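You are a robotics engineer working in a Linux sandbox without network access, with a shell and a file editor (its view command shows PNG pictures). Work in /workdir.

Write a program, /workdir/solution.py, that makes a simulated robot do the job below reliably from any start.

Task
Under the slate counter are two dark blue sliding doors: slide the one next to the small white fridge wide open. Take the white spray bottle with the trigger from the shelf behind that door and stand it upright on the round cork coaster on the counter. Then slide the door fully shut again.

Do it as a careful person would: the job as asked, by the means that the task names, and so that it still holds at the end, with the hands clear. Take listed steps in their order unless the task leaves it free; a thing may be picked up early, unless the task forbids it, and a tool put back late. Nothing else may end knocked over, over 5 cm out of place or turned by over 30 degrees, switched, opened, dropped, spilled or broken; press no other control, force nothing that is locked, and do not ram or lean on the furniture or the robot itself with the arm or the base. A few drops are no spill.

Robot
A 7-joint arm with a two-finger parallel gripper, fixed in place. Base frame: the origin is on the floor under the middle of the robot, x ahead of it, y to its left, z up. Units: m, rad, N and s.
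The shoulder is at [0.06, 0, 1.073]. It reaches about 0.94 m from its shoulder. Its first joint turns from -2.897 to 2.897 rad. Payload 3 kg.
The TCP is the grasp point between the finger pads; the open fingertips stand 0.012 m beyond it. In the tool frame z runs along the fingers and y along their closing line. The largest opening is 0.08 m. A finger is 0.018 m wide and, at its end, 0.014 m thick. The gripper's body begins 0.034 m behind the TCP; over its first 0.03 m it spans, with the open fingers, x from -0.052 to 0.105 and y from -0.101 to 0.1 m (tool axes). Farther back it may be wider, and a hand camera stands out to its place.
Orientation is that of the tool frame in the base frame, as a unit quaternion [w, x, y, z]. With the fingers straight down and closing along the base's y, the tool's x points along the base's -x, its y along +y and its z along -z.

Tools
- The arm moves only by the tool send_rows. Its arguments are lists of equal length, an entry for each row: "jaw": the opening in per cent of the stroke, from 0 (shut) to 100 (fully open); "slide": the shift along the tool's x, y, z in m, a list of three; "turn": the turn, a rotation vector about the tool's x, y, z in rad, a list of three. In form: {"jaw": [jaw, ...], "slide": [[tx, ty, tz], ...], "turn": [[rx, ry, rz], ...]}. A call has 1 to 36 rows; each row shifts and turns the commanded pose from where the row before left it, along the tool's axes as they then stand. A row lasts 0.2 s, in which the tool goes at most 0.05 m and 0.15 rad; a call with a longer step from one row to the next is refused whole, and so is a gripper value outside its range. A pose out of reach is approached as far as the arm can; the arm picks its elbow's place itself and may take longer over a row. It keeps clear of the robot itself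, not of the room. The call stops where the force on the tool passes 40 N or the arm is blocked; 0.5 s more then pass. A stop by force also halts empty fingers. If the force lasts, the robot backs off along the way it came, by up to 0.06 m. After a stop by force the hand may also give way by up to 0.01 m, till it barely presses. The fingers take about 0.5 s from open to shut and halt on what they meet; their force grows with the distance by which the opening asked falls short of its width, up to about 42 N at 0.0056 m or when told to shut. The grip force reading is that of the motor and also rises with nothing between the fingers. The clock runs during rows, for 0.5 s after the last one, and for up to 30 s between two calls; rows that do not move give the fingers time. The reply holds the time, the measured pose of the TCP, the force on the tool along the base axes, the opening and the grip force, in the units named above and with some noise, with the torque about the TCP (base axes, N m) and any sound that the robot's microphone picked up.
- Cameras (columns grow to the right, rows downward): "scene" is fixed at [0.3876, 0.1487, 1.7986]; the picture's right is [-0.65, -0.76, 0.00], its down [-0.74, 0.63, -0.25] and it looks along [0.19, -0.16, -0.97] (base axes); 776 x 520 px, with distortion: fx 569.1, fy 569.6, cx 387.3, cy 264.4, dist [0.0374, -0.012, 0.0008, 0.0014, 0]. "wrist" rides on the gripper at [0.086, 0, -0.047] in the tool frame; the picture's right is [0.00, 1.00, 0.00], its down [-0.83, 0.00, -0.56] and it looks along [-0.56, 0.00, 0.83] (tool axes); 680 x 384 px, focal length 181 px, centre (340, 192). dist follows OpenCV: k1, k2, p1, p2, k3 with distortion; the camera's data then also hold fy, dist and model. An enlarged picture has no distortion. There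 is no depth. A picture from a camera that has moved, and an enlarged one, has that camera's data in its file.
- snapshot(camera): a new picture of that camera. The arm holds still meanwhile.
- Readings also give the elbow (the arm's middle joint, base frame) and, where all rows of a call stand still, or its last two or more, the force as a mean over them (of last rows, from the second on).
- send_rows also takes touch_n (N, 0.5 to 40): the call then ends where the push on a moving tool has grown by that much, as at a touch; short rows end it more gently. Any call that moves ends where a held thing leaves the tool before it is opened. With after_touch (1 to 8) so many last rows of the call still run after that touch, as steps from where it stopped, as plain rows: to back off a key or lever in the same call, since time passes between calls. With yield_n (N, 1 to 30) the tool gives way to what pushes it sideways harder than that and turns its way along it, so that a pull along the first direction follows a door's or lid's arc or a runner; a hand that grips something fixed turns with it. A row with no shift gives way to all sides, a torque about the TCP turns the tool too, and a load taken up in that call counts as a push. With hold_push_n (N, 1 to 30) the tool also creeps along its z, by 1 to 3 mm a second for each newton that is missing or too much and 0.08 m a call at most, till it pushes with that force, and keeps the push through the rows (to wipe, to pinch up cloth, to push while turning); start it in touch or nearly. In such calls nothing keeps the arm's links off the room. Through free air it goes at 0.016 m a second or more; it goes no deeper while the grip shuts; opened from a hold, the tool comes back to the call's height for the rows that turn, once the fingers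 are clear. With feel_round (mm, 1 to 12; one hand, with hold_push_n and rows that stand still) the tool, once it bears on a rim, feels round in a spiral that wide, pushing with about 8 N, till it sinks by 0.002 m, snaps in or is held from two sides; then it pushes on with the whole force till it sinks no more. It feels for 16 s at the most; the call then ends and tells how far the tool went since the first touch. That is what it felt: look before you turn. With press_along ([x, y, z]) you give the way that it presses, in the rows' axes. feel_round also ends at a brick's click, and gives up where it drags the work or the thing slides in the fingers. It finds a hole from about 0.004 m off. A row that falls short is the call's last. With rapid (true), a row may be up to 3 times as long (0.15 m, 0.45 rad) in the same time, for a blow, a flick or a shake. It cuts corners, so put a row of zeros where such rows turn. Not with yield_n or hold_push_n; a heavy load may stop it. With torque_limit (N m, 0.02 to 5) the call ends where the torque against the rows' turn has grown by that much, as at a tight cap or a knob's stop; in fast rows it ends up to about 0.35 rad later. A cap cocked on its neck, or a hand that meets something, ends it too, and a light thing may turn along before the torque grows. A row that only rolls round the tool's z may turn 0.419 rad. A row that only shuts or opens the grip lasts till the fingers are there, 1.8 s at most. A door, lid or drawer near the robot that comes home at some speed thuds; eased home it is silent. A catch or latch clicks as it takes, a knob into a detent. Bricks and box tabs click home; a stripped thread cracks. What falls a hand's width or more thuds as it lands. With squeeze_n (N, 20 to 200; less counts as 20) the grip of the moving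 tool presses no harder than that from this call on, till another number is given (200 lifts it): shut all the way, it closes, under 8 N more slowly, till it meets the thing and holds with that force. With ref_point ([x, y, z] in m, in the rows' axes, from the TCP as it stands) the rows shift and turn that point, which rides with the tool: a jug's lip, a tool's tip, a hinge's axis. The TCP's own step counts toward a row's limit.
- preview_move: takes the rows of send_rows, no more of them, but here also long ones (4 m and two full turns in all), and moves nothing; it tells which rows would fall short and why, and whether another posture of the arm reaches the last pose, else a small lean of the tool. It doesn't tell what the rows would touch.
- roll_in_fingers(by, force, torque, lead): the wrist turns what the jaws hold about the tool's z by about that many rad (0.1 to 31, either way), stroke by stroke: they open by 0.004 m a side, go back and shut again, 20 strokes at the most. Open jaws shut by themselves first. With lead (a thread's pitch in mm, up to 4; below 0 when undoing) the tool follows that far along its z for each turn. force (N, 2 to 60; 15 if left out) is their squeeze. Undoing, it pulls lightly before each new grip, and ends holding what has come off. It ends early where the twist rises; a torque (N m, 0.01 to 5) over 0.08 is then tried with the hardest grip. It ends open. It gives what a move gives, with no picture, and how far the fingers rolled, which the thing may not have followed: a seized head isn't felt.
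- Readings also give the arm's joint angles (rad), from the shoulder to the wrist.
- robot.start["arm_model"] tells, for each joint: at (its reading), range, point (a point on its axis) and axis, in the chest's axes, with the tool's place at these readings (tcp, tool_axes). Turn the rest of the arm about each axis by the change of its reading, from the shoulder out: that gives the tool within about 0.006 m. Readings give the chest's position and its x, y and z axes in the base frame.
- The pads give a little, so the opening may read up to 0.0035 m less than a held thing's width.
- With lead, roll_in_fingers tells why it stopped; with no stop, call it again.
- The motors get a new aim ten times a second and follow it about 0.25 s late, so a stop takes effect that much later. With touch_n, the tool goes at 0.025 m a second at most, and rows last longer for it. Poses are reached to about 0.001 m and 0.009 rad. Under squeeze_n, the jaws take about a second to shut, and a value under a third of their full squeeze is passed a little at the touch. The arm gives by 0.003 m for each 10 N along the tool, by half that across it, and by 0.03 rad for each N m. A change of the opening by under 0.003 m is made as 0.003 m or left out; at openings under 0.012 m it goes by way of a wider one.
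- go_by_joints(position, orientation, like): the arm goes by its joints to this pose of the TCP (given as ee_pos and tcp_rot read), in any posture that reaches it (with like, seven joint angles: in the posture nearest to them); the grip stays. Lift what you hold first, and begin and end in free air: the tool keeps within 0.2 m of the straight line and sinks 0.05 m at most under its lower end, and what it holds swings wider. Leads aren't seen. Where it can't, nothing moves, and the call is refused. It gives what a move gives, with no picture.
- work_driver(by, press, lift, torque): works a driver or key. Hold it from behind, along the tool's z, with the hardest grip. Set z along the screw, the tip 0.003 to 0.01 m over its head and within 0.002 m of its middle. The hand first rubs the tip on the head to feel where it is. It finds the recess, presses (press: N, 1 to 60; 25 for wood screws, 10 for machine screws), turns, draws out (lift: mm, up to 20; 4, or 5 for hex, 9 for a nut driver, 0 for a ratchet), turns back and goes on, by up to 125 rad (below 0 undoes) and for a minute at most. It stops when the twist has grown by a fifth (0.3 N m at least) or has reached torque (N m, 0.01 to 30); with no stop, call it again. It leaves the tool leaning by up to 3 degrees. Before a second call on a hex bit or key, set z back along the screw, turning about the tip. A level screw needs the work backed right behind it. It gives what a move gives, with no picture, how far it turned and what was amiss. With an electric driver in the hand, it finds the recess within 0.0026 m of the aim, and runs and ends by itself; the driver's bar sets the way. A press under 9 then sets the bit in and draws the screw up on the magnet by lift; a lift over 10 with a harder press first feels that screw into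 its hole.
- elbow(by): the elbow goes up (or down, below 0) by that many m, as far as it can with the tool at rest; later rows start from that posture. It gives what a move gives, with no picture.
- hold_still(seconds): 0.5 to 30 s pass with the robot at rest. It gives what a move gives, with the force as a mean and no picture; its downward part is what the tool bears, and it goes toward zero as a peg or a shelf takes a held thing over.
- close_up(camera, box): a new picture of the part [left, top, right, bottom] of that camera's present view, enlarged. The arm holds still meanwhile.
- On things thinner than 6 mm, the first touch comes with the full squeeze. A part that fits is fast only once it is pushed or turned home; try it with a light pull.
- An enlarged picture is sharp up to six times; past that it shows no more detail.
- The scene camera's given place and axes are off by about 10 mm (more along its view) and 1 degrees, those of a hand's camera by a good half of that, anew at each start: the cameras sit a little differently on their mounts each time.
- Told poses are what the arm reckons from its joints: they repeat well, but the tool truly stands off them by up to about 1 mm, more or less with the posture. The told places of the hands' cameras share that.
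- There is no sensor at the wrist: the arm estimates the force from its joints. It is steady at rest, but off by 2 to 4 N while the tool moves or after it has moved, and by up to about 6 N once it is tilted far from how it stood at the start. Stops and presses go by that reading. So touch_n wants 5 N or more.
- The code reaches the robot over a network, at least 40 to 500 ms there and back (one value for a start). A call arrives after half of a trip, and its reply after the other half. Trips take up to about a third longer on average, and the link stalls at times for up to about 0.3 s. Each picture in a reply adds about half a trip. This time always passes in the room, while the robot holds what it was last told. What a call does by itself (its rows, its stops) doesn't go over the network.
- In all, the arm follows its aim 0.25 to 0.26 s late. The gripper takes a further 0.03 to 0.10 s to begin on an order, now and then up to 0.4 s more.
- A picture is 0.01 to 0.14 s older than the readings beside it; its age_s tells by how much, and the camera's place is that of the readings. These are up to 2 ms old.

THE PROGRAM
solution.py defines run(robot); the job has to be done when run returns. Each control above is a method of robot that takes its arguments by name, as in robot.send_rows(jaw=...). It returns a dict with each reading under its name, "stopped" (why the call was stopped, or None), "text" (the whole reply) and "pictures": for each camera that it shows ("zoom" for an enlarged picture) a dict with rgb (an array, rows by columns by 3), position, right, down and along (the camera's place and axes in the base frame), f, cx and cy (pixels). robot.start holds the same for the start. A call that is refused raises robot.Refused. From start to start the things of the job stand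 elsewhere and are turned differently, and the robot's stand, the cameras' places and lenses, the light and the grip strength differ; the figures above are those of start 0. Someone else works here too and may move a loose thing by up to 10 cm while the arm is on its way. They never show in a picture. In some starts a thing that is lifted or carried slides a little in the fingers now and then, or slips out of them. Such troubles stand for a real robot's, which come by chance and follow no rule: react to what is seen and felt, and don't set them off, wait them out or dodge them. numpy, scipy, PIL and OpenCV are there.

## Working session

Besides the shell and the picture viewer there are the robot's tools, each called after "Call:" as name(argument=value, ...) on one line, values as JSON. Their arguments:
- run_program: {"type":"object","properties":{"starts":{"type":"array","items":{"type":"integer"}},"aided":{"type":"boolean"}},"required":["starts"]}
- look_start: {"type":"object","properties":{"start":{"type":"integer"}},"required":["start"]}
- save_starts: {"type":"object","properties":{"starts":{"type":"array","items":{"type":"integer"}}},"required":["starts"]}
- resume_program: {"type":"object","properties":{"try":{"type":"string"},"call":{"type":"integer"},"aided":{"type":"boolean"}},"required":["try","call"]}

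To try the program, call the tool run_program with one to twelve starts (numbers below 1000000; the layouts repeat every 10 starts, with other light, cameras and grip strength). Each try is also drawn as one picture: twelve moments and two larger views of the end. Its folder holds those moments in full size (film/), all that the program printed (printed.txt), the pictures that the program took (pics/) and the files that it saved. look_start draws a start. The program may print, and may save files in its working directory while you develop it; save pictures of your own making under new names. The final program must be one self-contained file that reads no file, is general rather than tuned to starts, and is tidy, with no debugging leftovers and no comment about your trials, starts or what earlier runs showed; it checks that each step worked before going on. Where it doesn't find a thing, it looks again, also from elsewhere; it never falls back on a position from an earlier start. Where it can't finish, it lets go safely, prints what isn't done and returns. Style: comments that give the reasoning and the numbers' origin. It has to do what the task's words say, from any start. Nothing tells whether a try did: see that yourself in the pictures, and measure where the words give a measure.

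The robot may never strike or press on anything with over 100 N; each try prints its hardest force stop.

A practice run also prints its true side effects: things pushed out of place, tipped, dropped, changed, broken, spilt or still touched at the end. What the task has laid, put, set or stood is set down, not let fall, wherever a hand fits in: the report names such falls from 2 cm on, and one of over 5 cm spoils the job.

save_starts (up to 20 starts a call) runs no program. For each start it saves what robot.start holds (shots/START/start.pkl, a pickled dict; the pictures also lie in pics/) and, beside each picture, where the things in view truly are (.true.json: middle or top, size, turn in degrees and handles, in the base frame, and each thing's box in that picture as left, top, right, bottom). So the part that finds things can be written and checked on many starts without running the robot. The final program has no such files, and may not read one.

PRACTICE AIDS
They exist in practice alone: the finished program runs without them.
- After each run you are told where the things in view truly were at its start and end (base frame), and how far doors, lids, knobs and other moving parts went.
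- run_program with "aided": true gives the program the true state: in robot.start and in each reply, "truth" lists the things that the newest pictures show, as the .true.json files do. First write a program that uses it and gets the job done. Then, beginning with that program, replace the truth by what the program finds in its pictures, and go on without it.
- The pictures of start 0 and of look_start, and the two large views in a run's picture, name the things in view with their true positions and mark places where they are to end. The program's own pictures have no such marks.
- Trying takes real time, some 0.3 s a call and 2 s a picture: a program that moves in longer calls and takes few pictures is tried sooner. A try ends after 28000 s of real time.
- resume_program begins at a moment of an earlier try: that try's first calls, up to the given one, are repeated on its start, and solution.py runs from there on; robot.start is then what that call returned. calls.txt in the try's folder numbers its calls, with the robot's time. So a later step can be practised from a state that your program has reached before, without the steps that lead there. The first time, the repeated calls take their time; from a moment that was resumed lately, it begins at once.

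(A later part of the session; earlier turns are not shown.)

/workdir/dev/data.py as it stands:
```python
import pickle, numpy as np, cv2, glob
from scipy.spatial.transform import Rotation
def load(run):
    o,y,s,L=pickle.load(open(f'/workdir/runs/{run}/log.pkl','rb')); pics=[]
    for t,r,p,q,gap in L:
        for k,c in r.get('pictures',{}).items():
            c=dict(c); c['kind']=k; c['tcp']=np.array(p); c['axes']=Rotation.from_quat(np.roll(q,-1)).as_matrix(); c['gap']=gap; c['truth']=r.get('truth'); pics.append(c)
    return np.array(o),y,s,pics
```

```bash
cd /workdir; free -m; cat dev/lib2.py; for s in 64; do cat runs/015_start$s/printed.txt; grep -n "" runs/015_start$s/trace.txt | sed -n '60,220p' | cut -c1-230; done
```

```text
               total        used        free      shared  buff/cache   available
Mem:            3984         358        3171          13         675        3625
Swap:              0           0           0
import sys,time,glob,os,pickle,json; sys.path.insert(0,'/workdir/dev')
import data,kin
for f in ('p0_head','p1_arm','p2_eye'): exec(open(f'/workdir/dev/{f}.py').read())
np.set_printoptions(precision=1,suppress=True,linewidth=200)
class B:
    def __init__(s,start): s.arm=Arm(start)
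    def set(s,w): s.w=w
    place=property(lambda s:s.arm.to_room(s.w['tcp'])); axes=property(lambda s:rz(-s.arm.yaw)@s.w['axes']); gap=property(lambda s:s.w['gap'])
    pose=property(lambda s:(s.place,s.axes))
    def call(s,name,**k): return {'pictures':{'zoom':s.w,'wrist':s.w,'scene':s.w}}
def thing(w,n):
    for t in w['truth'] or []:
        if n in t['name']: return t
def setup(r):
    o,y,s,P=data.load(r); b=B(s); e=Eye(b); a=b.arm
    f=f'/workdir/runs/{r}/cal.pkl'
    if not os.path.exists(f):
        e.find_kitchen([Picture(p) for p in s['pictures'].values()])
        b.set([p for p in P if p['kind']=='zoom'][0]); e.calibrate()
        for w in [p for p in P if p['kind']=='wrist'][:3]: b.set(w); e.study_front()
        pickle.dump((a.yaw,a.origin,e.mount),open(f,'wb'))
    a.yaw,a.origin,e.mount=pickle.load(open(f,'rb'))
    return s,P,b,e,a
def overlay(e,w,bts,g=0.7):
    p=Picture(w); im=cv2.resize((255*(w['rgb']/255.)**g).astype(np.uint8)[:,:,::-1].copy(),None,fx=1.5,fy=1.5)
    for bt,c in zip(bts,[(0,0,255),(0,255,255),(255,0,0)]):
        for part in [*TEAL_PARTS,HEAD]:
            cv2.polylines(im,[cv2.convexHull(np.int32(16*(1.5*(p.project(e.arm.to_base(bt.point(part)),e.mount)+.5)-.5)))],True,c,1,cv2.LINE_AA,4)
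    return im
Trying again: the bottle has left the fingers
Not done: stand the bottle on the coaster, slide the door shut, take the hand well clear (the bottle is not seen standing).
60:49 send_ro 75.0 [0.1766 0.1109 0.6291] F [-3.5 -0.7  2.8] gap 0.05 q [ 0.24  1.56 -0.39  1.21 -2.51  1.13  0.1 ] cl 0.034 sl 0.17 {'touch_n': 8}  
61:50 send_ro 77.1 [0.2088 0.0999 0.6293] F [-1.9 -0.8  4.6] gap 0.05 q [ 0.16  1.65 -0.39  0.97 -2.51  1.03  0.04] cl 0.025 sl 0.07 {'touch_n': 8}  
62:51 send_ro 79.6 [0.2088 0.0991 0.6294] F [-1.5  1.3  4.4] gap 0.03 q [ 0.16  1.65 -0.39  0.97 -2.51  1.02  0.04] cl 0.025 sl 0.07 {}  
63:        BOTTLE [0.212  0.1002 0.575 ] yaw -0.1 tilt 0 [0.44 0.71] rel [ 0.0032  0.0011 -0.0544]
64:52 send_ro 81.0 [0.2092 0.0993 0.6414] F [-0.8 -0.7 -6. ] gap 0.03 q [ 0.18  1.61 -0.4   1.03 -2.51  1.03  0.06] cl 0.018 sl 0.12 {}  
65:        BOTTLE [0.212  0.1002 0.587 ] yaw -0.1 tilt 0 [0.45 0.72] rel [ 0.0028  0.0009 -0.0544]
66:53 send_ro 82.7 [0.2091 0.0987 0.6425] F [-1.1  0.2  1.8] gap 0.04 q [ 0.18  1.61 -0.4   1.03 -2.51  1.03  0.06] cl 0.018 sl 0.12 {}  
67:        BOTTLE [0.2091 0.1152 0.581 ] yaw -3.1 tilt 10 [0.44 0.72] rel [-0.0001  0.0165 -0.0615]
68:54 snapshot
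69:55 send_ro 84.9 [0.2092 0.0995 0.6417] F [-1.4 -0.1  1.2] gap 0.05 q [ 0.18  1.61 -0.4   1.03 -2.51  1.03  0.06] cl 0.018 sl 0.12 {}  
70:        BOTTLE [0.2081 0.1182 0.58  ] yaw -3.1 tilt 9 [0.44 0.72] rel [-0.0012  0.0187 -0.0617]
71:56 go_by_j 86.2 [0.1661 0.1155 0.6309] F [-4.5  0.2  2. ] gap 0.05 q [ 0.25  1.52 -0.37  1.28 -2.51  1.16  0.11] cl 0.036 sl 0.20 off 0.03  
72:        BOTTLE [0.1721 0.1302 0.577 ] yaw -1.1 tilt 15 [0.44 0.72] rel [ 0.006   0.0148 -0.0539]
73:57 go_by_j 87.6 [0.1181 0.1325 0.6295] F [-0.6  0.  -0.3] gap 0.05 q [ 0.34  1.45 -0.37  1.51 -2.48  1.28  0.17] cl 0.056 sl 0.28 off 0.01  
74:        BOTTLE [0.1291 0.1473 0.576 ] yaw -3.1 tilt 22 [0.44 0.72] rel [ 0.011   0.0148 -0.0535]
75:58 go_by_j 88.9 [0.0451 0.1587 0.629 ] F [-1.2 -0.9 -5.1] gap 0.05 q [ 0.56  1.42 -0.42  1.77 -2.33  1.36  0.3 ] cl 0.099 sl 0.31 off 0.01  
76:        BOTTLE [0.0392 0.1904 0.564 ] yaw -0.1 tilt 18 [0.42 0.71] rel [-0.006   0.0317 -0.065 ]
77:59 go_by_j 90.0 [0.0201 0.1689 0.6297] F [-1.4 -0.5 -5.4] gap 0.05 q [ 0.6   1.4  -0.4   1.84 -2.3   1.41  0.31] cl 0.114 sl 0.33 off 0.02  
78:        BOTTLE [0.0122 0.2015 0.565 ] yaw -1.1 tilt 18 [0.42 0.71] rel [-0.008   0.0326 -0.0647]
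79:60 go_by_j 91.3 [-0.0306  0.3001  0.6287] F [-0.3 -0.9 -4.6] gap 0.05 q [ 0.79  1.29 -0.31  2.   -2.31  1.43  0.28] cl 0.137 sl 0.44 off 0.01  
80:        BOTTLE [-0.0397  0.3215  0.569 ] yaw 8.9 tilt 10 [0.42 0.71] rel [-0.0091  0.0214 -0.0597]
81:61 snapshot
82:        BOTTLE [-0.0466  0.3345  0.566 ] yaw 7.9 tilt 20 [0.42 0.71] rel [-0.0161  0.0344 -0.0627]
83:62 go_by_j 93.0 [-0.0301  0.1396  0.6285] F [-2.3  0.7 -5.8] gap 0.05 q [ 0.66  1.41 -0.48  2.04 -2.48  1.49  0.53] cl 0.134 sl 0.32 off 0.02  
84:        BOTTLE [-0.0429  0.1645  0.567 ] yaw 7.9 tilt 13 [0.42 0.71] rel [-0.0128  0.0249 -0.0615]
85:63 snapshot
86:        BOTTLE [-0.0479  0.1685  0.566 ] yaw 6.9 tilt 17 [0.42 0.71] rel [-0.0178  0.0289 -0.0625]
87:   survey [-0.99  0.8 ] [ 0.179   0.4417  0.615   0.      0.     -0.8412]
88:64 go_by_j 95.2 [-0.0307  0.259   0.6285] F [-2.1 -1.7 -4.2] gap 0.05 q [ 0.81  1.36 -0.42  2.05 -2.5   1.51  0.46] cl 0.132 sl 0.37 off 0.01  
89:        BOTTLE [-0.0557  0.2836  0.566 ] yaw 15.9 tilt 17 [0.42 0.71] rel [-0.025   0.0245 -0.0625]
90:65 snapshot
91:        BOTTLE [-0.0477  0.2905  0.565 ] yaw 17.9 tilt 19 [0.42 0.71] rel [-0.017   0.0315 -0.0635]
92:   survey [0.   0.84] [0.0461 0.4635 0.6342 0.     0.     0.0356]
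93:66 go_by_j 97.4 [-0.0293  0.3594  0.6289] F [-2.2 -1.8 -4.6] gap 0.05 q [ 0.88  1.3  -0.33  1.98 -2.4   1.44  0.3 ] cl 0.135 sl 0.43 off 0.01  
94:        BOTTLE [-0.0526  0.3855  0.566 ] yaw 15.9 tilt 17 [0.42 0.71] rel [-0.0233  0.0261 -0.0629]
95:67 snapshot
96:        BOTTLE [-0.0496  0.3915  0.565 ] yaw 16.9 tilt 19 [0.42 0.71] rel [-0.0203  0.0321 -0.0639]
97:   survey [0.   0.83] [0.0466 0.5583 0.6344 0.     0.     0.0255]
98:68 go_by_j 99.6 [-0.0302  0.1984  0.6286] F [-3.3 -0.1 -6.2] gap 0.05 q [ 0.72  1.36 -0.42  2.04 -2.42  1.46  0.45] cl 0.136 sl 0.37 off 0.01  
99:        BOTTLE [-0.0468  0.2185  0.569 ] yaw 5.9 tilt 9 [0.43 0.71] rel [-0.0166  0.0201 -0.0596]
100:69 snapshot
101:        BOTTLE [-0.0458  0.2355  0.565 ] yaw 5.9 tilt 18 [0.42 0.71] rel [-0.0156  0.0371 -0.0636]
102:   survey [-0.97  0.81] [ 0.3316  0.7019  0.5626 -0.      0.     -0.622 ]
```

View /workdir/runs/015_start64/film.png

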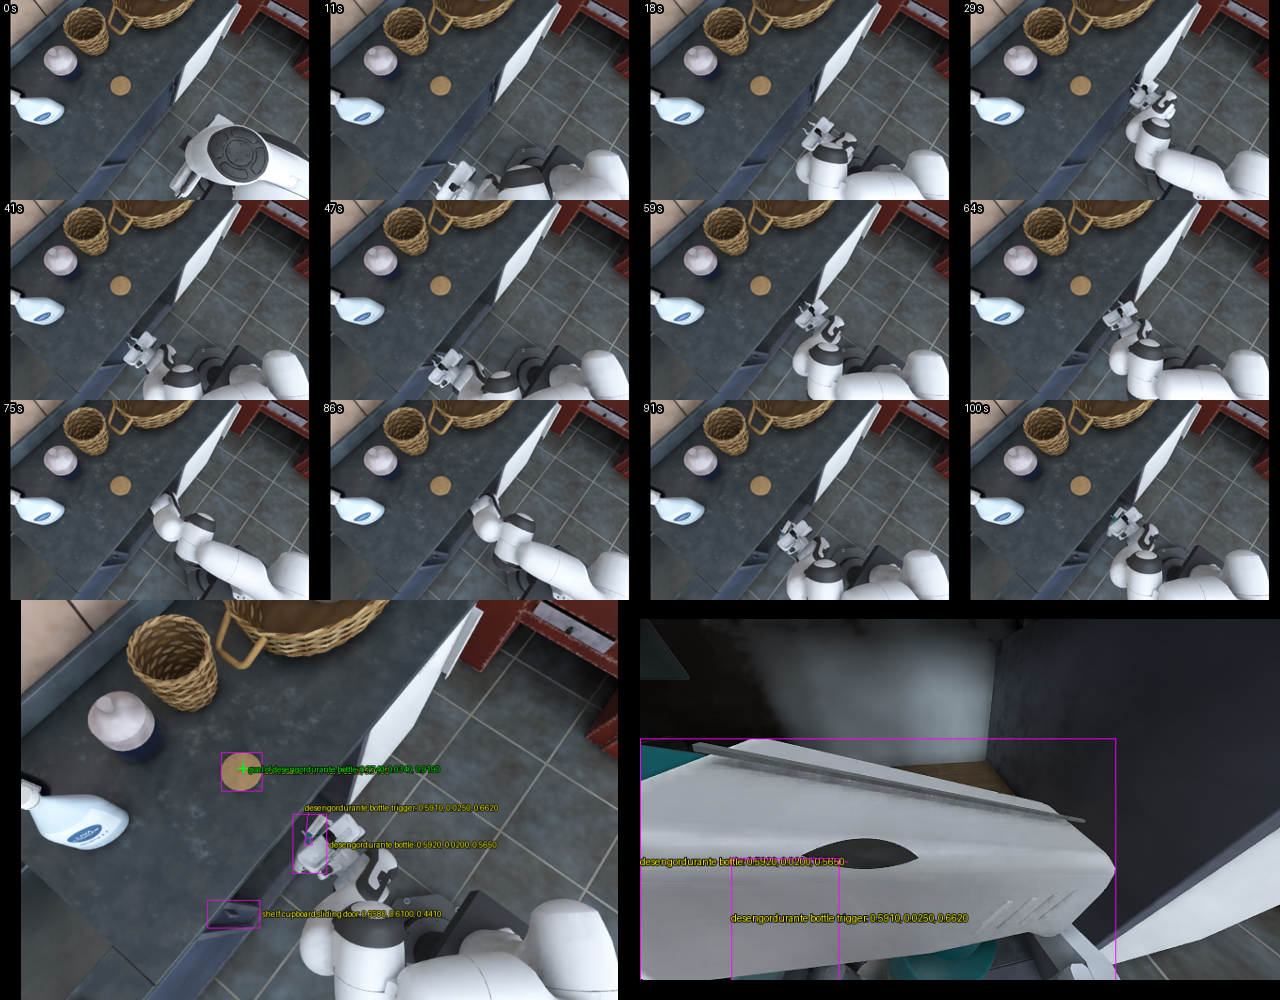

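```bash
cd /workdir; for s in 66; do cat runs/015_start$s/printed.txt; grep -n "" runs/015_start$s/trace.txt | tail -62 | cut -c1-230; done
```

```text
Not done: stand the bottle on the coaster, slide the door shut, take the hand well clear (the bottle is not seen standing).
109:   held 0.93 [ 0.0575  0.6236  1.1692  0.0247  0.0258 -0.0924] [ 0.0018 -0.0011 -0.0061]
110:   coaster wrist 0.99 [0.148 0.286 0.916]
111:80 go_by_j 125.4 [0.1167 0.373  1.1715] F [-0.5 -0.2 -8. ] gap 0.03 q [ 1.05  0.59  0.44  1.52 -1.96  1.61 -1.12] cl 0.120 sl 0.90 off 0.05  
112:        BOTTLE [0.1186 0.372  1.11  ] yaw -36.0 tilt 1 [0.97 1.25] rel [ 0.002  -0.001  -0.0615]
113:81 hold_st 128.2 [0.1167 0.3734 1.1711] F [-0.1 -0.6 -9.1] gap 0.03 q [ 1.05  0.59  0.44  1.52 -1.97  1.61 -1.12] cl 0.119 sl 0.89   
114:        BOTTLE [0.1165 0.3742 1.11  ] yaw -36.0 tilt 3 [0.97 1.25] rel [-0.0001  0.0007 -0.0611]
115:82 snapshot
116:   held 0.91 [ 0.1184  0.3707  1.1638  0.0343  0.0688 -0.6232] [ 0.0017 -0.0028 -0.0073]
117:   coaster hover 0.0 [0.234 0.15  0.916]
118:83 send_ro 131.3 [0.1159 0.3739 1.1325] F [-0.1 -3.2 -7.8] gap 0.03 q [ 1.08  0.66  0.4   1.54 -2.03  1.68 -1.02] cl 0.115 sl 0.84 {'touch_n': 8}  
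119:        BOTTLE [0.1201 0.3734 1.071 ] yaw -36.0 tilt 1 [0.94 1.21] rel [ 0.0042 -0.0005 -0.0615]
120:84 snapshot
121:   held 0.92 [ 0.1178  0.3709  1.1251  0.0034  0.0027 -0.6302] [ 0.0019 -0.0031 -0.0074]
122:85 send_ro 133.3 [0.1157 0.3737 1.1243] F [-0.4 -0.3 -7. ] gap 0.03 q [ 1.09  0.67  0.4   1.54 -2.03  1.68 -1.  ] cl 0.115 sl 0.83 {'touch_n': 8}  
123:        BOTTLE [0.1208 0.3727 1.063 ] yaw -36.0 tilt 1 [0.93 1.2 ] rel [ 0.0051 -0.001  -0.0613]
124:86 send_ro 136.6 [0.1157 0.3739 1.1062] F [ 0.3 -1.  -4. ] gap 0.03 q [ 1.1   0.7   0.39  1.54 -2.04  1.7  -0.98] cl 0.101 sl 0.83 {'touch_n': 6} stopped in row 12: the force on the tool changed by as much as was asked; the co
125:        BOTTLE [0.1208 0.3727 1.045 ] yaw -36.0 tilt 1 [0.91 1.18] rel [ 0.005  -0.0012 -0.0612]
126:87 snapshot
127:   held 0.95 [ 0.118   0.3708  1.0993  0.005   0.0007 -0.63  ] [ 0.0023 -0.0031 -0.0069]
128:88 send_ro 139.3 [0.1157 0.3739 1.1062] F [-0.6 -1.6  0.7] gap 0.04 q [ 1.1   0.7   0.39  1.54 -2.04  1.7  -0.98] cl 0.100 sl 0.83 {}  
129:        BOTTLE [0.1229 0.372  1.045 ] yaw -36.0 tilt 0 [0.91 1.18] rel [ 0.0071 -0.0019 -0.0612]
130:89 send_ro 140.4 [0.1159 0.3735 1.1028] F [ 0.2 -1.5  1.1] gap 0.04 q [ 1.1   0.7   0.39  1.54 -2.04  1.7  -0.97] cl 0.098 sl 0.83 {'touch_n': 8}  
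131:        BOTTLE [0.1236 0.3713 1.045 ] yaw -36.0 tilt 0 [0.91 1.18] rel [ 0.0077 -0.0022 -0.0578]
132:90 send_ro 142.2 [0.1158 0.3734 1.1027] F [-1.1 -3.2 -0.9] gap 0.06 q [ 1.1   0.7   0.39  1.54 -2.04  1.7  -0.97] cl 0.097 sl 0.83 {}  
133:        BOTTLE [0.1264 0.3756 1.046 ] yaw -37.0 tilt 2 [0.91 1.18] rel [ 0.0106  0.0021 -0.0567]
134:91 send_ro 144.1 [0.0738 0.4162 1.1023] F [-1.2 -1.9 -4.5] gap 0.06 q [ 1.17  0.68  0.41  1.58 -1.99  1.78 -0.98] cl 0.106 sl 0.88 {}  
135:        BOTTLE [0.1003 0.4102 1.047 ] yaw -33.0 tilt 13 [0.91 1.18] rel [ 0.0265 -0.006  -0.0553]
136:92 go_by_j 145.5 [0.0564 0.4328 1.1126] F [ 1.3 -0.8 -1.2] gap 0.06 q [ 1.08  0.67  0.58  1.6  -1.98  1.82 -1.04] cl 0.102 sl 0.88 off 0.05  
137:        BOTTLE [0.0875 0.4399 1.049 ] yaw -24.0 tilt 8 [0.91 1.19] rel [ 0.0311  0.0071 -0.0636]
138:93 go_by_j 146.6 [0.0164 0.473  1.1118] F [-0.  -0.8 -1.9] gap 0.06 q [ 1.16  0.68  0.6   1.6  -1.94  1.91 -1.04] cl 0.094 sl 0.93 off 0.05  
139:        BOTTLE [0.0621 0.4668 1.045 ] yaw -26.0 tilt 20 [0.91 1.18] rel [ 0.0457 -0.0062 -0.0668]
140:94 go_by_j 147.6 [-0.003   0.4928  1.1108] F [-0.8  1.3 -1.4] gap 0.06 q [ 1.2   0.69  0.6   1.59 -1.92  1.95 -1.04] cl 0.090 sl 0.94 off 0.05  
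141:        BOTTLE [0.048  0.4795 1.041 ] yaw -35.0 tilt 28 [0.91 1.18] rel [ 0.0509 -0.0133 -0.0698]
142:95 go_by_j 149.7 [-0.0087  0.5029  1.1713] F [-1.7  0.6 -8.1] gap 0.06 q [ 1.62  0.34 -0.02  1.92 -2.08  1.46 -0.91] cl 0.069 sl 0.78 off 0.02  
143:        BOTTLE [-0.0001  0.5121  1.076 ] yaw -22.0 tilt 5 [0.94 1.22] rel [ 0.0086  0.0091 -0.0953]
144:96 go_by_j 151.6 [-0.0253  0.4083  1.1618] F [-1.6 -0.8 -8. ] gap 0.06 q [ 1.9  -0.01 -0.5   2.24 -2.25  0.98 -0.76] cl 0.101 sl 0.62 off 0.17  
145:        BOTTLE [-0.0305  0.4251  1.064 ] yaw -8.0 tilt 4 [0.93 1.2 ] rel [-0.0052  0.0168 -0.0978]
146:97 go_by_j 152.9 [-0.0525  0.3707  1.1036] F [-1.1 -0.1 -7.7] gap 0.06 q [ 2.15 -0.13 -0.84  2.37 -2.31  0.77 -0.69] cl 0.140 sl 0.56 off 0.10  
147:        BOTTLE [-0.0602  0.3911  1.008 ] yaw -2.0 tilt 6 [0.87 1.15] rel [-0.0077  0.0204 -0.0956]
148:98 snapshot
149:        BOTTLE [-0.0595  0.3919  1.008 ] yaw -2.0 tilt 6 [0.87 1.15] rel [-0.007   0.0211 -0.0956]
150:99 go_by_j 155.4 [-0.0366  0.4428  1.1034] F [-1.7 -1.3 -7.9] gap 0.06 q [ 1.74  0.18 -0.21  2.07 -1.64  1.14 -0.91] cl 0.071 sl 0.97 off 0.04  
151:        BOTTLE [-0.0447  0.4619  1.01  ] yaw -22.0 tilt 11 [0.87 1.15] rel [-0.0081  0.019  -0.0934]
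152:100 snapshot
153:   survey [-0.81 -0.85] [1.3797 0.361  1.0949 0.     0.     4.9059]
154:101 go_by_j 158.0 [-0.0529  0.3712  1.1044] F [-1.4  1.1 -9.6] gap 0.06 q [ 1.61 -0.09 -0.31  2.36 -2.3   0.71 -0.64] cl 0.118 sl 0.56 off 0.08  
155:        BOTTLE [-0.0588  0.3926  1.008 ] yaw -2.0 tilt 5 [0.87 1.15] rel [-0.0059  0.0214 -0.0964]
156:102 snapshot
157:        BOTTLE [-0.0581  0.3933  1.008 ] yaw -2.0 tilt 5 [0.87 1.15] rel [-0.0052  0.0221 -0.0964]
158:   survey [-0.89 -0.87] [1.2598 0.286  1.0945 0.     0.     7.7191]
159:103 go_by_j 160.7 [-0.042   0.4289  1.1044] F [-1.6 -1.3 -6.3] gap 0.06 q [ 1.87  0.12 -0.37  2.15 -1.74  1.04 -0.88] cl 0.074 sl 0.88 off 0.06  
160:        BOTTLE [-0.0475  0.452   1.009 ] yaw -20.0 tilt 9 [0.87 1.15] rel [-0.0055  0.0231 -0.0954]
161:104 snapshot
162:   survey [-0.83 -0.86] [1.2205 0.3545 1.1009 0.     0.     4.8863]
163:105 go_by_j 163.6 [-0.029   0.2961  1.3041] F [-0.8  0.2 -8.2] gap 0.06 q [ 2.08 -0.5  -0.82  2.22 -2.16  0.7  -1.24] cl 0.162 sl 0.70 off 0.11  
164:        BOTTLE [-0.0299  0.3197  1.207 ] yaw -2.0 tilt 4 [1.07 1.35] rel [-0.0008  0.0236 -0.0971]
165:106 go_by_j 165.5 [-0.014   0.2506  1.1725] F [-0.5 -0.2 -7.5] gap 0.06 q [ 2.47 -1.14 -1.36  2.3  -2.62  0.5  -1.58] cl 0.140 sl 0.25 off 0.08  
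166:        BOTTLE [-0.0306  0.2709  1.075 ] yaw 19.0 tilt 8 [0.93 1.22] rel [-0.0165  0.0204 -0.0975]
167:107 go_by_j 166.8 [-0.0311  0.2867  1.107 ] F [-2.1 -0.8  2.6] gap 0.06 q [ 2.56 -1.34 -1.49  2.32 -2.73  0.43 -1.7 ] cl 0.151 sl 0.13 off 0.07  
168:        BOTTLE [-0.0546  0.2936  1.044 ] yaw 23.0 tilt 4 [0.91 1.18] rel [-0.0235  0.0069 -0.063 ]
169:108 snapshot
170:   survey [0] None
```

View /workdir/runs/015_start66/film.png

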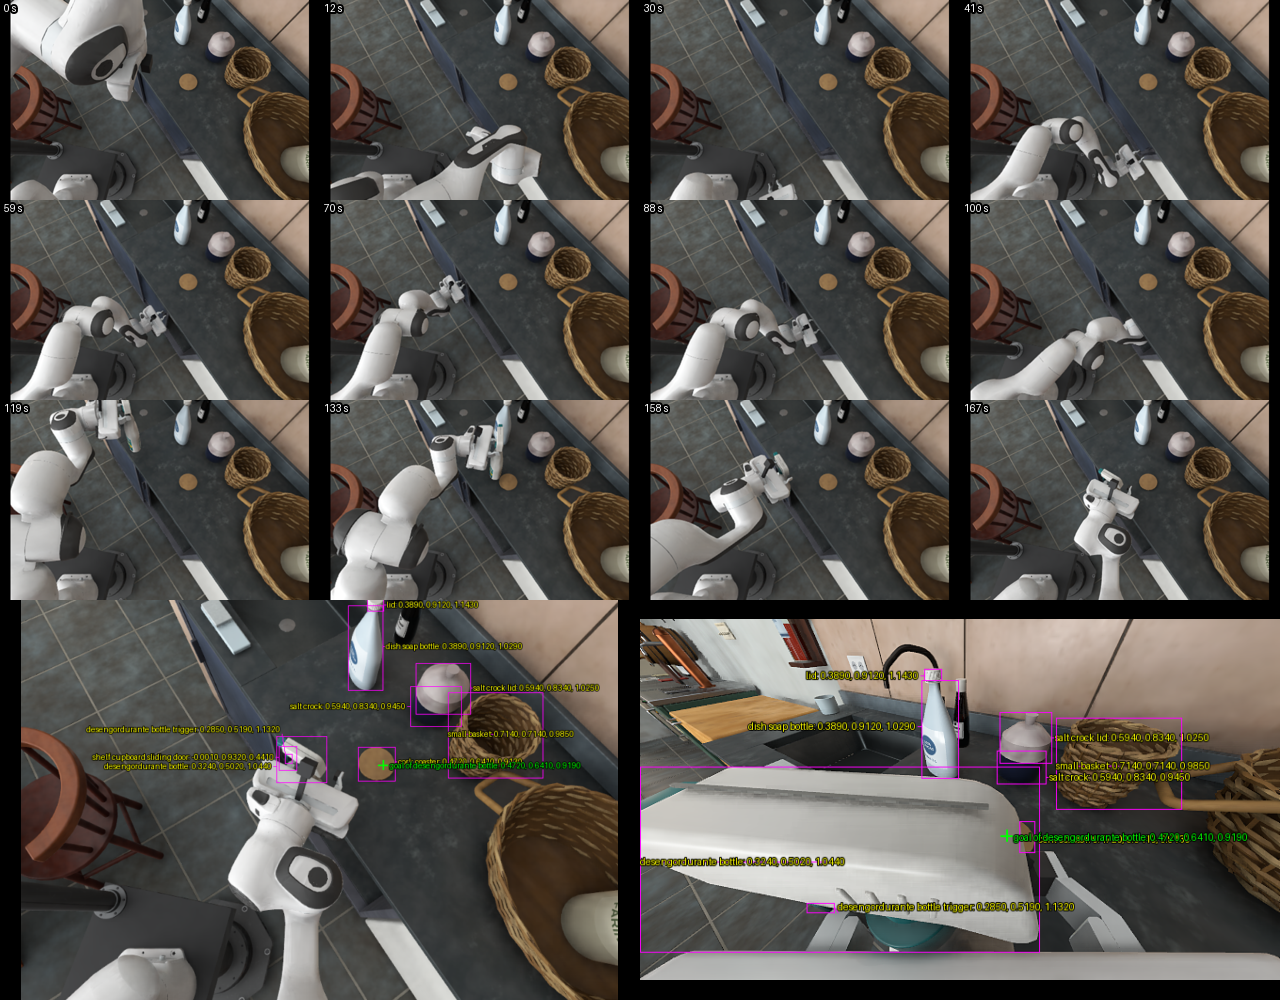

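```bash
cd /workdir; for s in 69; do cat runs/015_start$s/printed.txt; grep -n "" runs/015_start$s/trace.txt | sed -n '105,215p' | grep -v COASTER | cut -c1-200; done
```

```text
Trying again: the bottle is no longer where it was
Trying again: the place is out of the arm's reach
Trying again: the bottle does not stand on the coaster's middle
Trying again: the bottle is no longer where it was
Trying again: the bottle does not stand on the coaster's middle
Trying again: the bottle is no longer where it was
Trying again: the bottle does not stand on the coaster's middle
Trying again: the bottle is no longer where it was
Trying again: the bottle does not stand on the coaster's middle
Trying again: the bottle is no longer where it was
Trying again: the bottle does not stand on the coaster's middle
Trying again: the bottle is no longer where it was
Trying again: the bottle does not stand on the coaster's middle
Not done: stand the bottle on the coaster, slide the door shut, take the hand well clear (the bottle is not seen on the coaster).
105:81 go_by_j 131.2 [0.1923 0.1067 0.6503] F [-2.7 -0.5 -6.1] gap 0.03 q [ 0.06  1.52 -0.3   1.16 -2.68  1.12  0.07] cl 0.019 sl 0.18 off 0.01  
106:        BOTTLE [0.196  0.1084 0.595 ] yaw -1.0 tilt 1 [0.46 0.73] rel [ 0.0037  0.0017 -0.0553]
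107:82 go_by_j 132.6 [0.1735 0.1138 0.659 ] F [-2.6 -1.2 -5.8] gap 0.03 q [ 0.13  1.44 -0.33  1.31 -2.66  1.17  0.12] cl 0.020 sl 0.20 off 0.01  
108:        BOTTLE [0.177  0.1144 0.604 ] yaw -1.0 tilt 0 [0.47 0.74] rel [ 0.0035  0.0006 -0.055 ]
109:83 go_by_j 134.9 [0.0969 0.14   0.6599] F [-2.4 -1.  -6. ] gap 0.03 q [ 0.32  1.35 -0.39  1.67 -2.56  1.33  0.25] cl 0.061 sl 0.30 off 0.02  
110:        BOTTLE [0.101  0.1414 0.605 ] yaw -1.0 tilt 1 [0.47 0.74] rel [ 0.0041  0.0014 -0.0549]
111:84 go_by_j 136.4 [0.0196 0.1683 0.6596] F [-2.7 -0.3 -6.3] gap 0.03 q [ 0.42  1.28 -0.36  1.94 -2.49  1.5   0.31] cl 0.099 sl 0.37 off 0.02  
112:        BOTTLE [0.023  0.1693 0.604 ] yaw -1.0 tilt 1 [0.47 0.74] rel [ 0.0034  0.001  -0.0556]
113:85 snapshot
114:   held 0.89 [ 0.0229  0.1664  0.6584  0.0077 -0.0093 -0.0057] [ 0.0032 -0.002  -0.0012]
115:86 snapshot
116:        BOTTLE [0.024  0.1693 0.604 ] yaw -1.0 tilt 1 [0.47 0.74] rel [ 0.0044  0.001  -0.0556]
117:   coaster scene 0.99 [0.174 0.246 0.916]
118:87 go_by_j 140.3 [-0.0422  0.1283  0.693 ] F [-2.1  0.1 -5.8] gap 0.03 q [ 0.52  1.18 -0.4   2.09 -2.13  1.38  0.26] cl 0.102 sl 0.55 off 0.01  
119:        BOTTLE [-0.039   0.1283  0.638 ] yaw -20.0 tilt 0 [0.5  0.77] rel [ 0.0032  0.     -0.055 ]
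120:88 go_by_j 142.9 [-0.1884  0.0519  0.7015] F [-0.9 -0.4 -6.1] gap 0.03 q [ 0.2   1.06 -0.17  2.17 -1.59  1.5   0.08] cl 0.127 sl 0.67 off 0.02  
121:        BOTTLE [-0.1859  0.0493  0.646 ] yaw -63.0 tilt 0 [0.51 0.78] rel [ 0.0025 -0.0026 -0.0555]
122:89 go_by_j 144.1 [-0.1472  0.053   0.7288] F [-1.   0.4 -6.9] gap 0.03 q [ 0.18  1.   -0.17  2.12 -1.58  1.52 -0.04] cl 0.080 sl 0.73 off 0.02  
123:        BOTTLE [-0.1449  0.0503  0.673 ] yaw -65.0 tilt 0 [0.54 0.81] rel [ 0.0023 -0.0027 -0.0558]
124:90 go_by_j 146.0 [-0.2967 -0.1475  0.8713] F [-0.4  1.6 -6.4] gap 0.03 q [-0.37  0.67 -0.17  2.15 -1.35  1.62 -0.36] cl 0.063 sl 0.89 off 0.02  
125:        BOTTLE [-0.2969 -0.1518  0.816 ] yaw 248.0 tilt 1 [0.68 0.95] rel [-0.0002 -0.0043 -0.0553]
126:91 go_by_j 147.6 [-0.2466 -0.1697  1.0107] F [-0.8  1.4 -7.3] gap 0.03 q [-0.63  0.34  0.11  2.22 -1.62  1.68 -0.59] cl 0.076 sl 0.81 off 0.04  
127:        BOTTLE [-0.2459 -0.1738  0.955 ] yaw 258.0 tilt 1 [0.82 1.09] rel [ 0.0007 -0.0041 -0.0557]
128:92 go_by_j 149.4 [-0.1588 -0.1173  1.1284] F [-0.4  0.5 -7. ] gap 0.03 q [-0.85  0.07  0.47  2.28 -1.77  1.53 -0.8 ] cl 0.133 sl 0.75 off 0.05  
129:        BOTTLE [-0.1569 -0.1217  1.073 ] yaw -83.0 tilt 1 [0.94 1.21] rel [ 0.0019 -0.0044 -0.0554]
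130:93 go_by_j 151.3 [-0.0248  0.0676  1.2142] F [-2.5  0.6 -5.4] gap 0.03 q [-1.08 -0.18  0.96  2.25 -1.8   1.15 -0.9 ] cl 0.155 sl 0.79 off 0.04  
131:        BOTTLE [-0.0219  0.0663  1.158 ] yaw -51.0 tilt 0 [1.02 1.29] rel [ 0.0029 -0.0013 -0.0562]
132:94 go_by_j 153.9 [0.0595 0.3371 1.2294] F [-2.  -0.7 -6.1] gap 0.03 q [-1.34 -0.47  1.46  2.09 -1.73  0.72 -0.82] cl 0.160 sl 0.95 off 0.01  
133:        BOTTLE [0.064  0.3374 1.174 ] yaw -18.0 tilt 1 [1.04 1.31] rel [ 0.0045  0.0003 -0.0554]
134:95 go_by_j 155.6 [0.0909 0.5687 1.1758] F [-4.1 -1.  -4.9] gap 0.03 q [-1.51 -0.79  1.75  1.8  -1.66  0.46 -0.64] cl 0.147 sl 0.94 off 0.03  
135:        BOTTLE [0.0939 0.5694 1.12  ] yaw 4.0 tilt 0 [0.98 1.26] rel [ 0.003   0.0007 -0.0558]
136:96 hold_st 158.4 [0.0909 0.5683 1.176 ] F [-4.2 -0.9 -5. ] gap 0.03 q [-1.51 -0.79  1.75  1.8  -1.66  0.46 -0.64] cl 0.147 sl 0.94   
137:        BOTTLE [0.0939 0.5694 1.121 ] yaw 4.0 tilt 0 [0.98 1.26] rel [ 0.003   0.0011 -0.055 ]
138:97 snapshot
139:   held 0.87 [ 0.0934  0.5669  1.1743 -0.0052  0.0118  0.0721] [ 0.0025 -0.0014 -0.0017]
140:   coaster wrist 1.0 [0.192 0.256 0.916]
141:98 go_by_j 162.7 [0.028  0.5049 1.3238] F [-3.4 -1.1 -5.9] gap 0.03 q [-0.85 -0.34  1.16  1.97 -1.95  0.51 -0.84] cl 0.125 sl 0.92 off 0.03  
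142:        BOTTLE [0.0319 0.5063 1.268 ] yaw 9.0 tilt 1 [1.13 1.4 ] rel [ 0.0039  0.0014 -0.0558]
143:99 go_by_j 165.6 [0.1081 0.3607 1.3011] F [-2.8 -0.2 -5.2] gap 0.03 q [-0.33  0.01  0.54  1.9  -2.2   0.68 -0.88] cl 0.175 sl 0.67 off 0.05  
144:        BOTTLE [0.1119 0.3614 1.245 ] yaw 0.0 tilt 1 [1.11 1.38] rel [ 0.0038  0.0007 -0.0561]
145:100 go_by_j 167.8 [0.1797 0.2953 1.1974] F [-2.5 -0.1 -5.2] gap 0.03 q [ 0.14  0.29 -0.    1.78 -2.24  0.85 -0.77] cl 0.127 sl 0.63 off 0.01  
146:        BOTTLE [0.183  0.2954 1.141 ] yaw -9.0 tilt 1 [1.01 1.28] rel [ 0.0033  0.0001 -0.0564]
147:101 go_by_j 169.0 [0.1897 0.2901 1.1672] F [-3.1 -1.1 -4.7] gap 0.03 q [ 0.23  0.36 -0.1   1.75 -2.22  0.87 -0.73] cl 0.114 sl 0.64 off 0.01  
148:        BOTTLE [0.193  0.2904 1.111 ] yaw -11.0 tilt 1 [0.98 1.25] rel [ 0.0033  0.0003 -0.0562]
149:102 hold_st 171.8 [0.1897 0.2899 1.1668] F [-3.  -1.  -4.8] gap 0.03 q [ 0.23  0.36 -0.1   1.75 -2.22  0.87 -0.73] cl 0.114 sl 0.64   
150:        BOTTLE [0.194  0.2904 1.111 ] yaw -11.0 tilt 1 [0.98 1.25] rel [ 0.0043  0.0005 -0.0558]
151:103 snapshot
152:   held 0.85 [ 0.1927  0.2876  1.1647  0.0007 -0.012  -0.1924] [ 0.0031 -0.0023 -0.0021]
153:   coaster hover 0.0 [0.318 0.246 0.916]
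154:104 send_ro 175.5 [0.1898 0.2905 1.1273] F [-3.1  0.2 -4.8] gap 0.03 q [ 0.24  0.41 -0.1   1.77 -2.25  0.92 -0.67] cl 0.113 sl 0.61 {'touch_n': 8}  
155:        BOTTLE [0.193  0.2904 1.071 ] yaw -11.0 tilt 0 [0.94 1.21] rel [ 0.0032 -0.0001 -0.0563]
156:105 snapshot
157:        BOTTLE [0.193  0.2914 1.071 ] yaw -11.0 tilt 0 [0.94 1.21] rel [ 0.0032  0.0009 -0.0563]
158:   held 0.85 [ 0.1922  0.2883  1.1254 -0.0003  0.0001 -0.1914] [ 0.0025 -0.0022 -0.0019]
159:106 send_ro 177.8 [0.1891 0.2897 1.1188] F [-3.4 -0.3 -3.8] gap 0.03 q [ 0.24  0.42 -0.1   1.78 -2.26  0.93 -0.66] cl 0.114 sl 0.61 {'touch_n': 8}  
160:        BOTTLE [0.193  0.2904 1.062 ] yaw -11.0 tilt 0 [0.93 1.2 ] rel [ 0.0039  0.0007 -0.0568]
161:107 send_ro 180.5 [0.1896 0.2896 1.1071] F [-2.3 -1.2  0.3] gap 0.03 q [ 0.24  0.44 -0.1   1.78 -2.27  0.94 -0.64] cl 0.114 sl 0.60 {'touch_n': 6} stopped in row 9: the force on the tool changed b
162:        BOTTLE [0.193  0.2904 1.051 ] yaw -11.0 tilt 0 [0.92 1.19] rel [ 0.0034  0.0008 -0.0561]
163:108 snapshot
164:   held 0.84 [ 0.1918  0.2873  1.1052  0.0035  0.0125 -0.188 ] [ 0.0022 -0.0023 -0.0019]
165:109 send_ro 183.3 [0.1889 0.2903 1.1073] F [-2.7 -1.3  3.1] gap 0.04 q [ 0.24  0.44 -0.1   1.78 -2.26  0.94 -0.64] cl 0.114 sl 0.60 {}  
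166:110 send_ro 184.6 [0.189  0.2905 1.1032] F [-2.9 -1.4  3.4] gap 0.04 q [ 0.24  0.44 -0.1   1.78 -2.27  0.95 -0.63] cl 0.114 sl 0.59 {'touch_n': 8}  
167:111 send_ro 186.4 [0.189  0.2905 1.1032] F [-3.2 -1.3  3.4] gap 0.06 q [ 0.24  0.44 -0.1   1.78 -2.27  0.95 -0.63] cl 0.114 sl 0.59 {}  
168:112 send_ro 188.4 [0.1369 0.32   1.1036] F [-2.  -0.3  2. ] gap 0.06 q [ 0.3   0.31 -0.08  1.98 -2.24  1.04 -0.62] cl 0.127 sl 0.62 {}  
169:113 go_by_j 189.8 [0.1168 0.3317 1.1071] F [-1.8 -0.   1.2] gap 0.06 q [ 0.11  0.26  0.16  2.05 -2.25  1.12 -0.65] cl 0.132 sl 0.61 off 0.01  
170:114 go_by_j 191.2 [0.0441 0.3741 1.1069] F [-2.2 -0.   2.7] gap 0.06 q [ 0.18  0.12  0.21  2.26 -2.15  1.22 -0.64] cl 0.143 sl 0.71 off 0.11  
171:115 go_by_j 192.4 [0.0196 0.3877 1.1073] F [-3.4 -0.6  2.4] gap 0.06 q [ 0.21  0.07  0.23  2.32 -2.11  1.25 -0.64] cl 0.151 sl 0.72 off 0.13  
172:116 go_by_j 194.4 [0.024  0.317  1.1058] F [-3.2 -0.   2.6] gap 0.06 q [ 0.04 -0.07  0.07  2.31 -2.6   0.56 -0.42] cl 0.186 sl 0.27 off 0.01  
173:117 snapshot
174:118 go_by_j 197.0 [0.0555 0.3786 1.1119] F [-1.5 -1.6  1.9] gap 0.06 q [ 0.16  0.09  0.19  2.17 -1.93  0.97 -0.81] cl 0.166 sl 0.87 off 0.06  
175:119 go_by_j 198.1 [0.0529 0.3856 1.1052] F [-2.5 -1.4  3.1] gap 0.06 q [ 0.18  0.12  0.21  2.14 -1.83  1.04 -0.87] cl 0.161 sl 0.89 off 0.06  
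176:120 snapshot
177:   survey [0.42 0.51] [ 0.1922  0.2875  1.1048  0.      0.     -0.2807]
178:   coaster under 0.21 [0.192 0.256 0.916] [0.1922 0.2875 0.9158]
179:121 send_ro 216.3 [0.0523 0.3861 1.1052] F [-2.3 -1.6  2.5] gap 0.05 q [ 0.18  0.12  0.21  2.14 -1.83  1.04 -0.87] cl 0.161 sl 0.89 {}  
180:122 go_by_j 217.7 [0.0194 0.4084 1.1051] F [-2.  -0.8  1.6] gap 0.05 q [ 0.25  0.1   0.25  2.24 -1.92  1.26 -0.75] cl 0.152 sl 0.79 off 0.00  
181:123 snapshot
182:   approach [0.42 0.51 0.19] [ 0.1918  0.2876  1.1049 -0.      0.     -0.291 ]
183:124 send_ro 220.3 [0.0196 0.4083 1.105 ] F [-2.1 -1.   1.5] gap 0.05 q [ 0.25  0.11  0.25  2.24 -1.92  1.26 -0.75] cl 0.152 sl 0.79 {}  
184:125 go_by_j 221.4 [0.0196 0.4083 1.105 ] F [-2.2 -0.9  1.5] gap 0.05 q [ 0.25  0.11  0.25  2.24 -1.92  1.26 -0.75] cl 0.152 sl 0.79 off 0.00  
185:126 go_by_j 223.4 [0.033  0.3353 1.1103] F [-2.4 -0.3  2.2] gap 0.05 q [ 0.08 -0.05  0.09  2.3  -2.5   0.65 -0.46] cl 0.184 sl 0.36 off 0.01  
186:127 go_by_j 224.6 [0.0245 0.3176 1.1049] F [-2.1 -0.2  2.3] gap 0.05 q [ 0.05 -0.07  0.06  2.31 -2.58  0.56 -0.43] cl 0.186 sl 0.28 off 0.01  
187:128 snapshot
188:129 go_by_j 227.4 [0.0557 0.3779 1.1119] F [-2.1 -0.7  3.2] gap 0.05 q [ 0.17  0.09  0.18  2.17 -1.94  0.96 -0.8 ] cl 0.166 sl 0.87 off 0.04  
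189:130 go_by_j 228.6 [0.0529 0.3855 1.1055] F [-1.2 -0.4  2.5] gap 0.05 q [ 0.19  0.12  0.2   2.14 -1.83  1.03 -0.87] cl 0.162 sl 0.89 off 0.05  
190:131 snapshot
191:   survey [0.42 0.52] [ 0.1937  0.2869  1.1043  0.      0.     -0.2575]
192:   coaster under 0.23 [0.19  0.256 0.916] [0.1937 0.2869 0.9153]
193:132 send_ro 246.7 [0.0528 0.3853 1.1056] F [-1.3 -0.8  2.4] gap 0.05 q [ 0.19  0.12  0.2   2.14 -1.83  1.03 -0.87] cl 0.162 sl 0.89 {}  
194:133 go_by_j 248.8 [0.0202 0.409  1.1049] F [-2.1 -0.4  1.1] gap 0.05 q [ 0.26  0.11  0.24  2.24 -1.92  1.26 -0.75] cl 0.152 sl 0.80 off 0.03  
195:134 snapshot
196:   approach [0.41 0.53 0.17] [ 0.1923  0.2873  1.1046  0.      0.     -0.2963]
197:135 send_ro 251.5 [0.0202 0.409  1.1048] F [-2.1 -0.7  1.1] gap 0.05 q [ 0.26  0.11  0.24  2.24 -1.92  1.26 -0.75] cl 0.152 sl 0.80 {}  
198:136 go_by_j 252.5 [0.0202 0.409  1.1048] F [-2.  -0.6  1.1] gap 0.05 q [ 0.26  0.11  0.24  2.24 -1.92  1.26 -0.75] cl 0.152 sl 0.80 off 0.03  
199:137 go_by_j 254.6 [0.0352 0.3346 1.1098] F [-2.2 -0.7  1.7] gap 0.05 q [ 0.08 -0.04  0.08  2.3  -2.5   0.65 -0.47] cl 0.184 sl 0.36 off 0.01  
200:138 go_by_j 255.9 [0.0262 0.3156 1.105 ] F [-2.1 -0.1  1. ] gap 0.05 q [ 0.06 -0.07  0.05  2.31 -2.59  0.56 -0.42] cl 0.186 sl 0.27 off 0.01  
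201:139 snapshot
202:140 go_by_j 258.4 [0.0571 0.3765 1.1117] F [-1.6 -1.4  1.6] gap 0.05 q [ 0.18  0.09  0.17  2.17 -1.94  0.96 -0.8 ] cl 0.166 sl 0.87 off 0.06  
203:141 go_by_j 259.6 [0.0543 0.384  1.105 ] F [-2.1 -0.8  1.9] gap 0.05 q [ 0.2   0.12  0.19  2.14 -1.83  1.03 -0.87] cl 0.162 sl 0.89 off 0.07  
204:142 snapshot
205:   survey [0.42 0.52] [ 0.1914  0.2878  1.1049  0.      0.     -0.2922]
206:   coaster under 0.21 [0.192 0.256 0.916] [0.1914 0.2878 0.9159]
207:143 send_ro 277.4 [0.0541 0.384  1.1047] F [-1.9 -1.   2. ] gap 0.05 q [ 0.2   0.12  0.19  2.14 -1.83  1.03 -0.87] cl 0.162 sl 0.89 {}  
208:144 go_by_j 278.7 [0.0203 0.4073 1.1052] F [-1.9 -0.8  1.8] gap 0.05 q [ 0.26  0.1   0.23  2.24 -1.92  1.26 -0.74] cl 0.153 sl 0.79 off 0.03  
209:145 snapshot
210:   approach [0.39 0.54 0.21] [ 0.1906  0.2877  1.1052  0.      0.     -0.3306]
211:146 send_ro 281.4 [0.0205 0.4072 1.1051] F [-2. -1.  2.] gap 0.05 q [ 0.26  0.1   0.23  2.24 -1.92  1.26 -0.75] cl 0.153 sl 0.80 {}  
212:147 go_by_j 282.4 [0.0205 0.4072 1.1051] F [-1.8 -0.9  2.1] gap 0.05 q [ 0.26  0.1   0.23  2.24 -1.92  1.26 -0.75] cl 0.153 sl 0.80 off 0.03  
213:148 go_by_j 284.6 [0.0239 0.3169 1.1049] F [-2.8 -0.   1.3] gap 0.05 q [ 0.07 -0.07  0.04  2.32 -2.6   0.56 -0.42] cl 0.186 sl 0.27 off 0.02  
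214:149 snapshot
215:150 go_by_j 287.1 [0.0559 0.3779 1.1113] F [-2.9 -0.9  2.7] gap 0.05 q [ 0.18  0.09  0.17  2.17 -1.94  0.97 -0.8 ] cl 0.166 sl 0.87 off 0.02  
```

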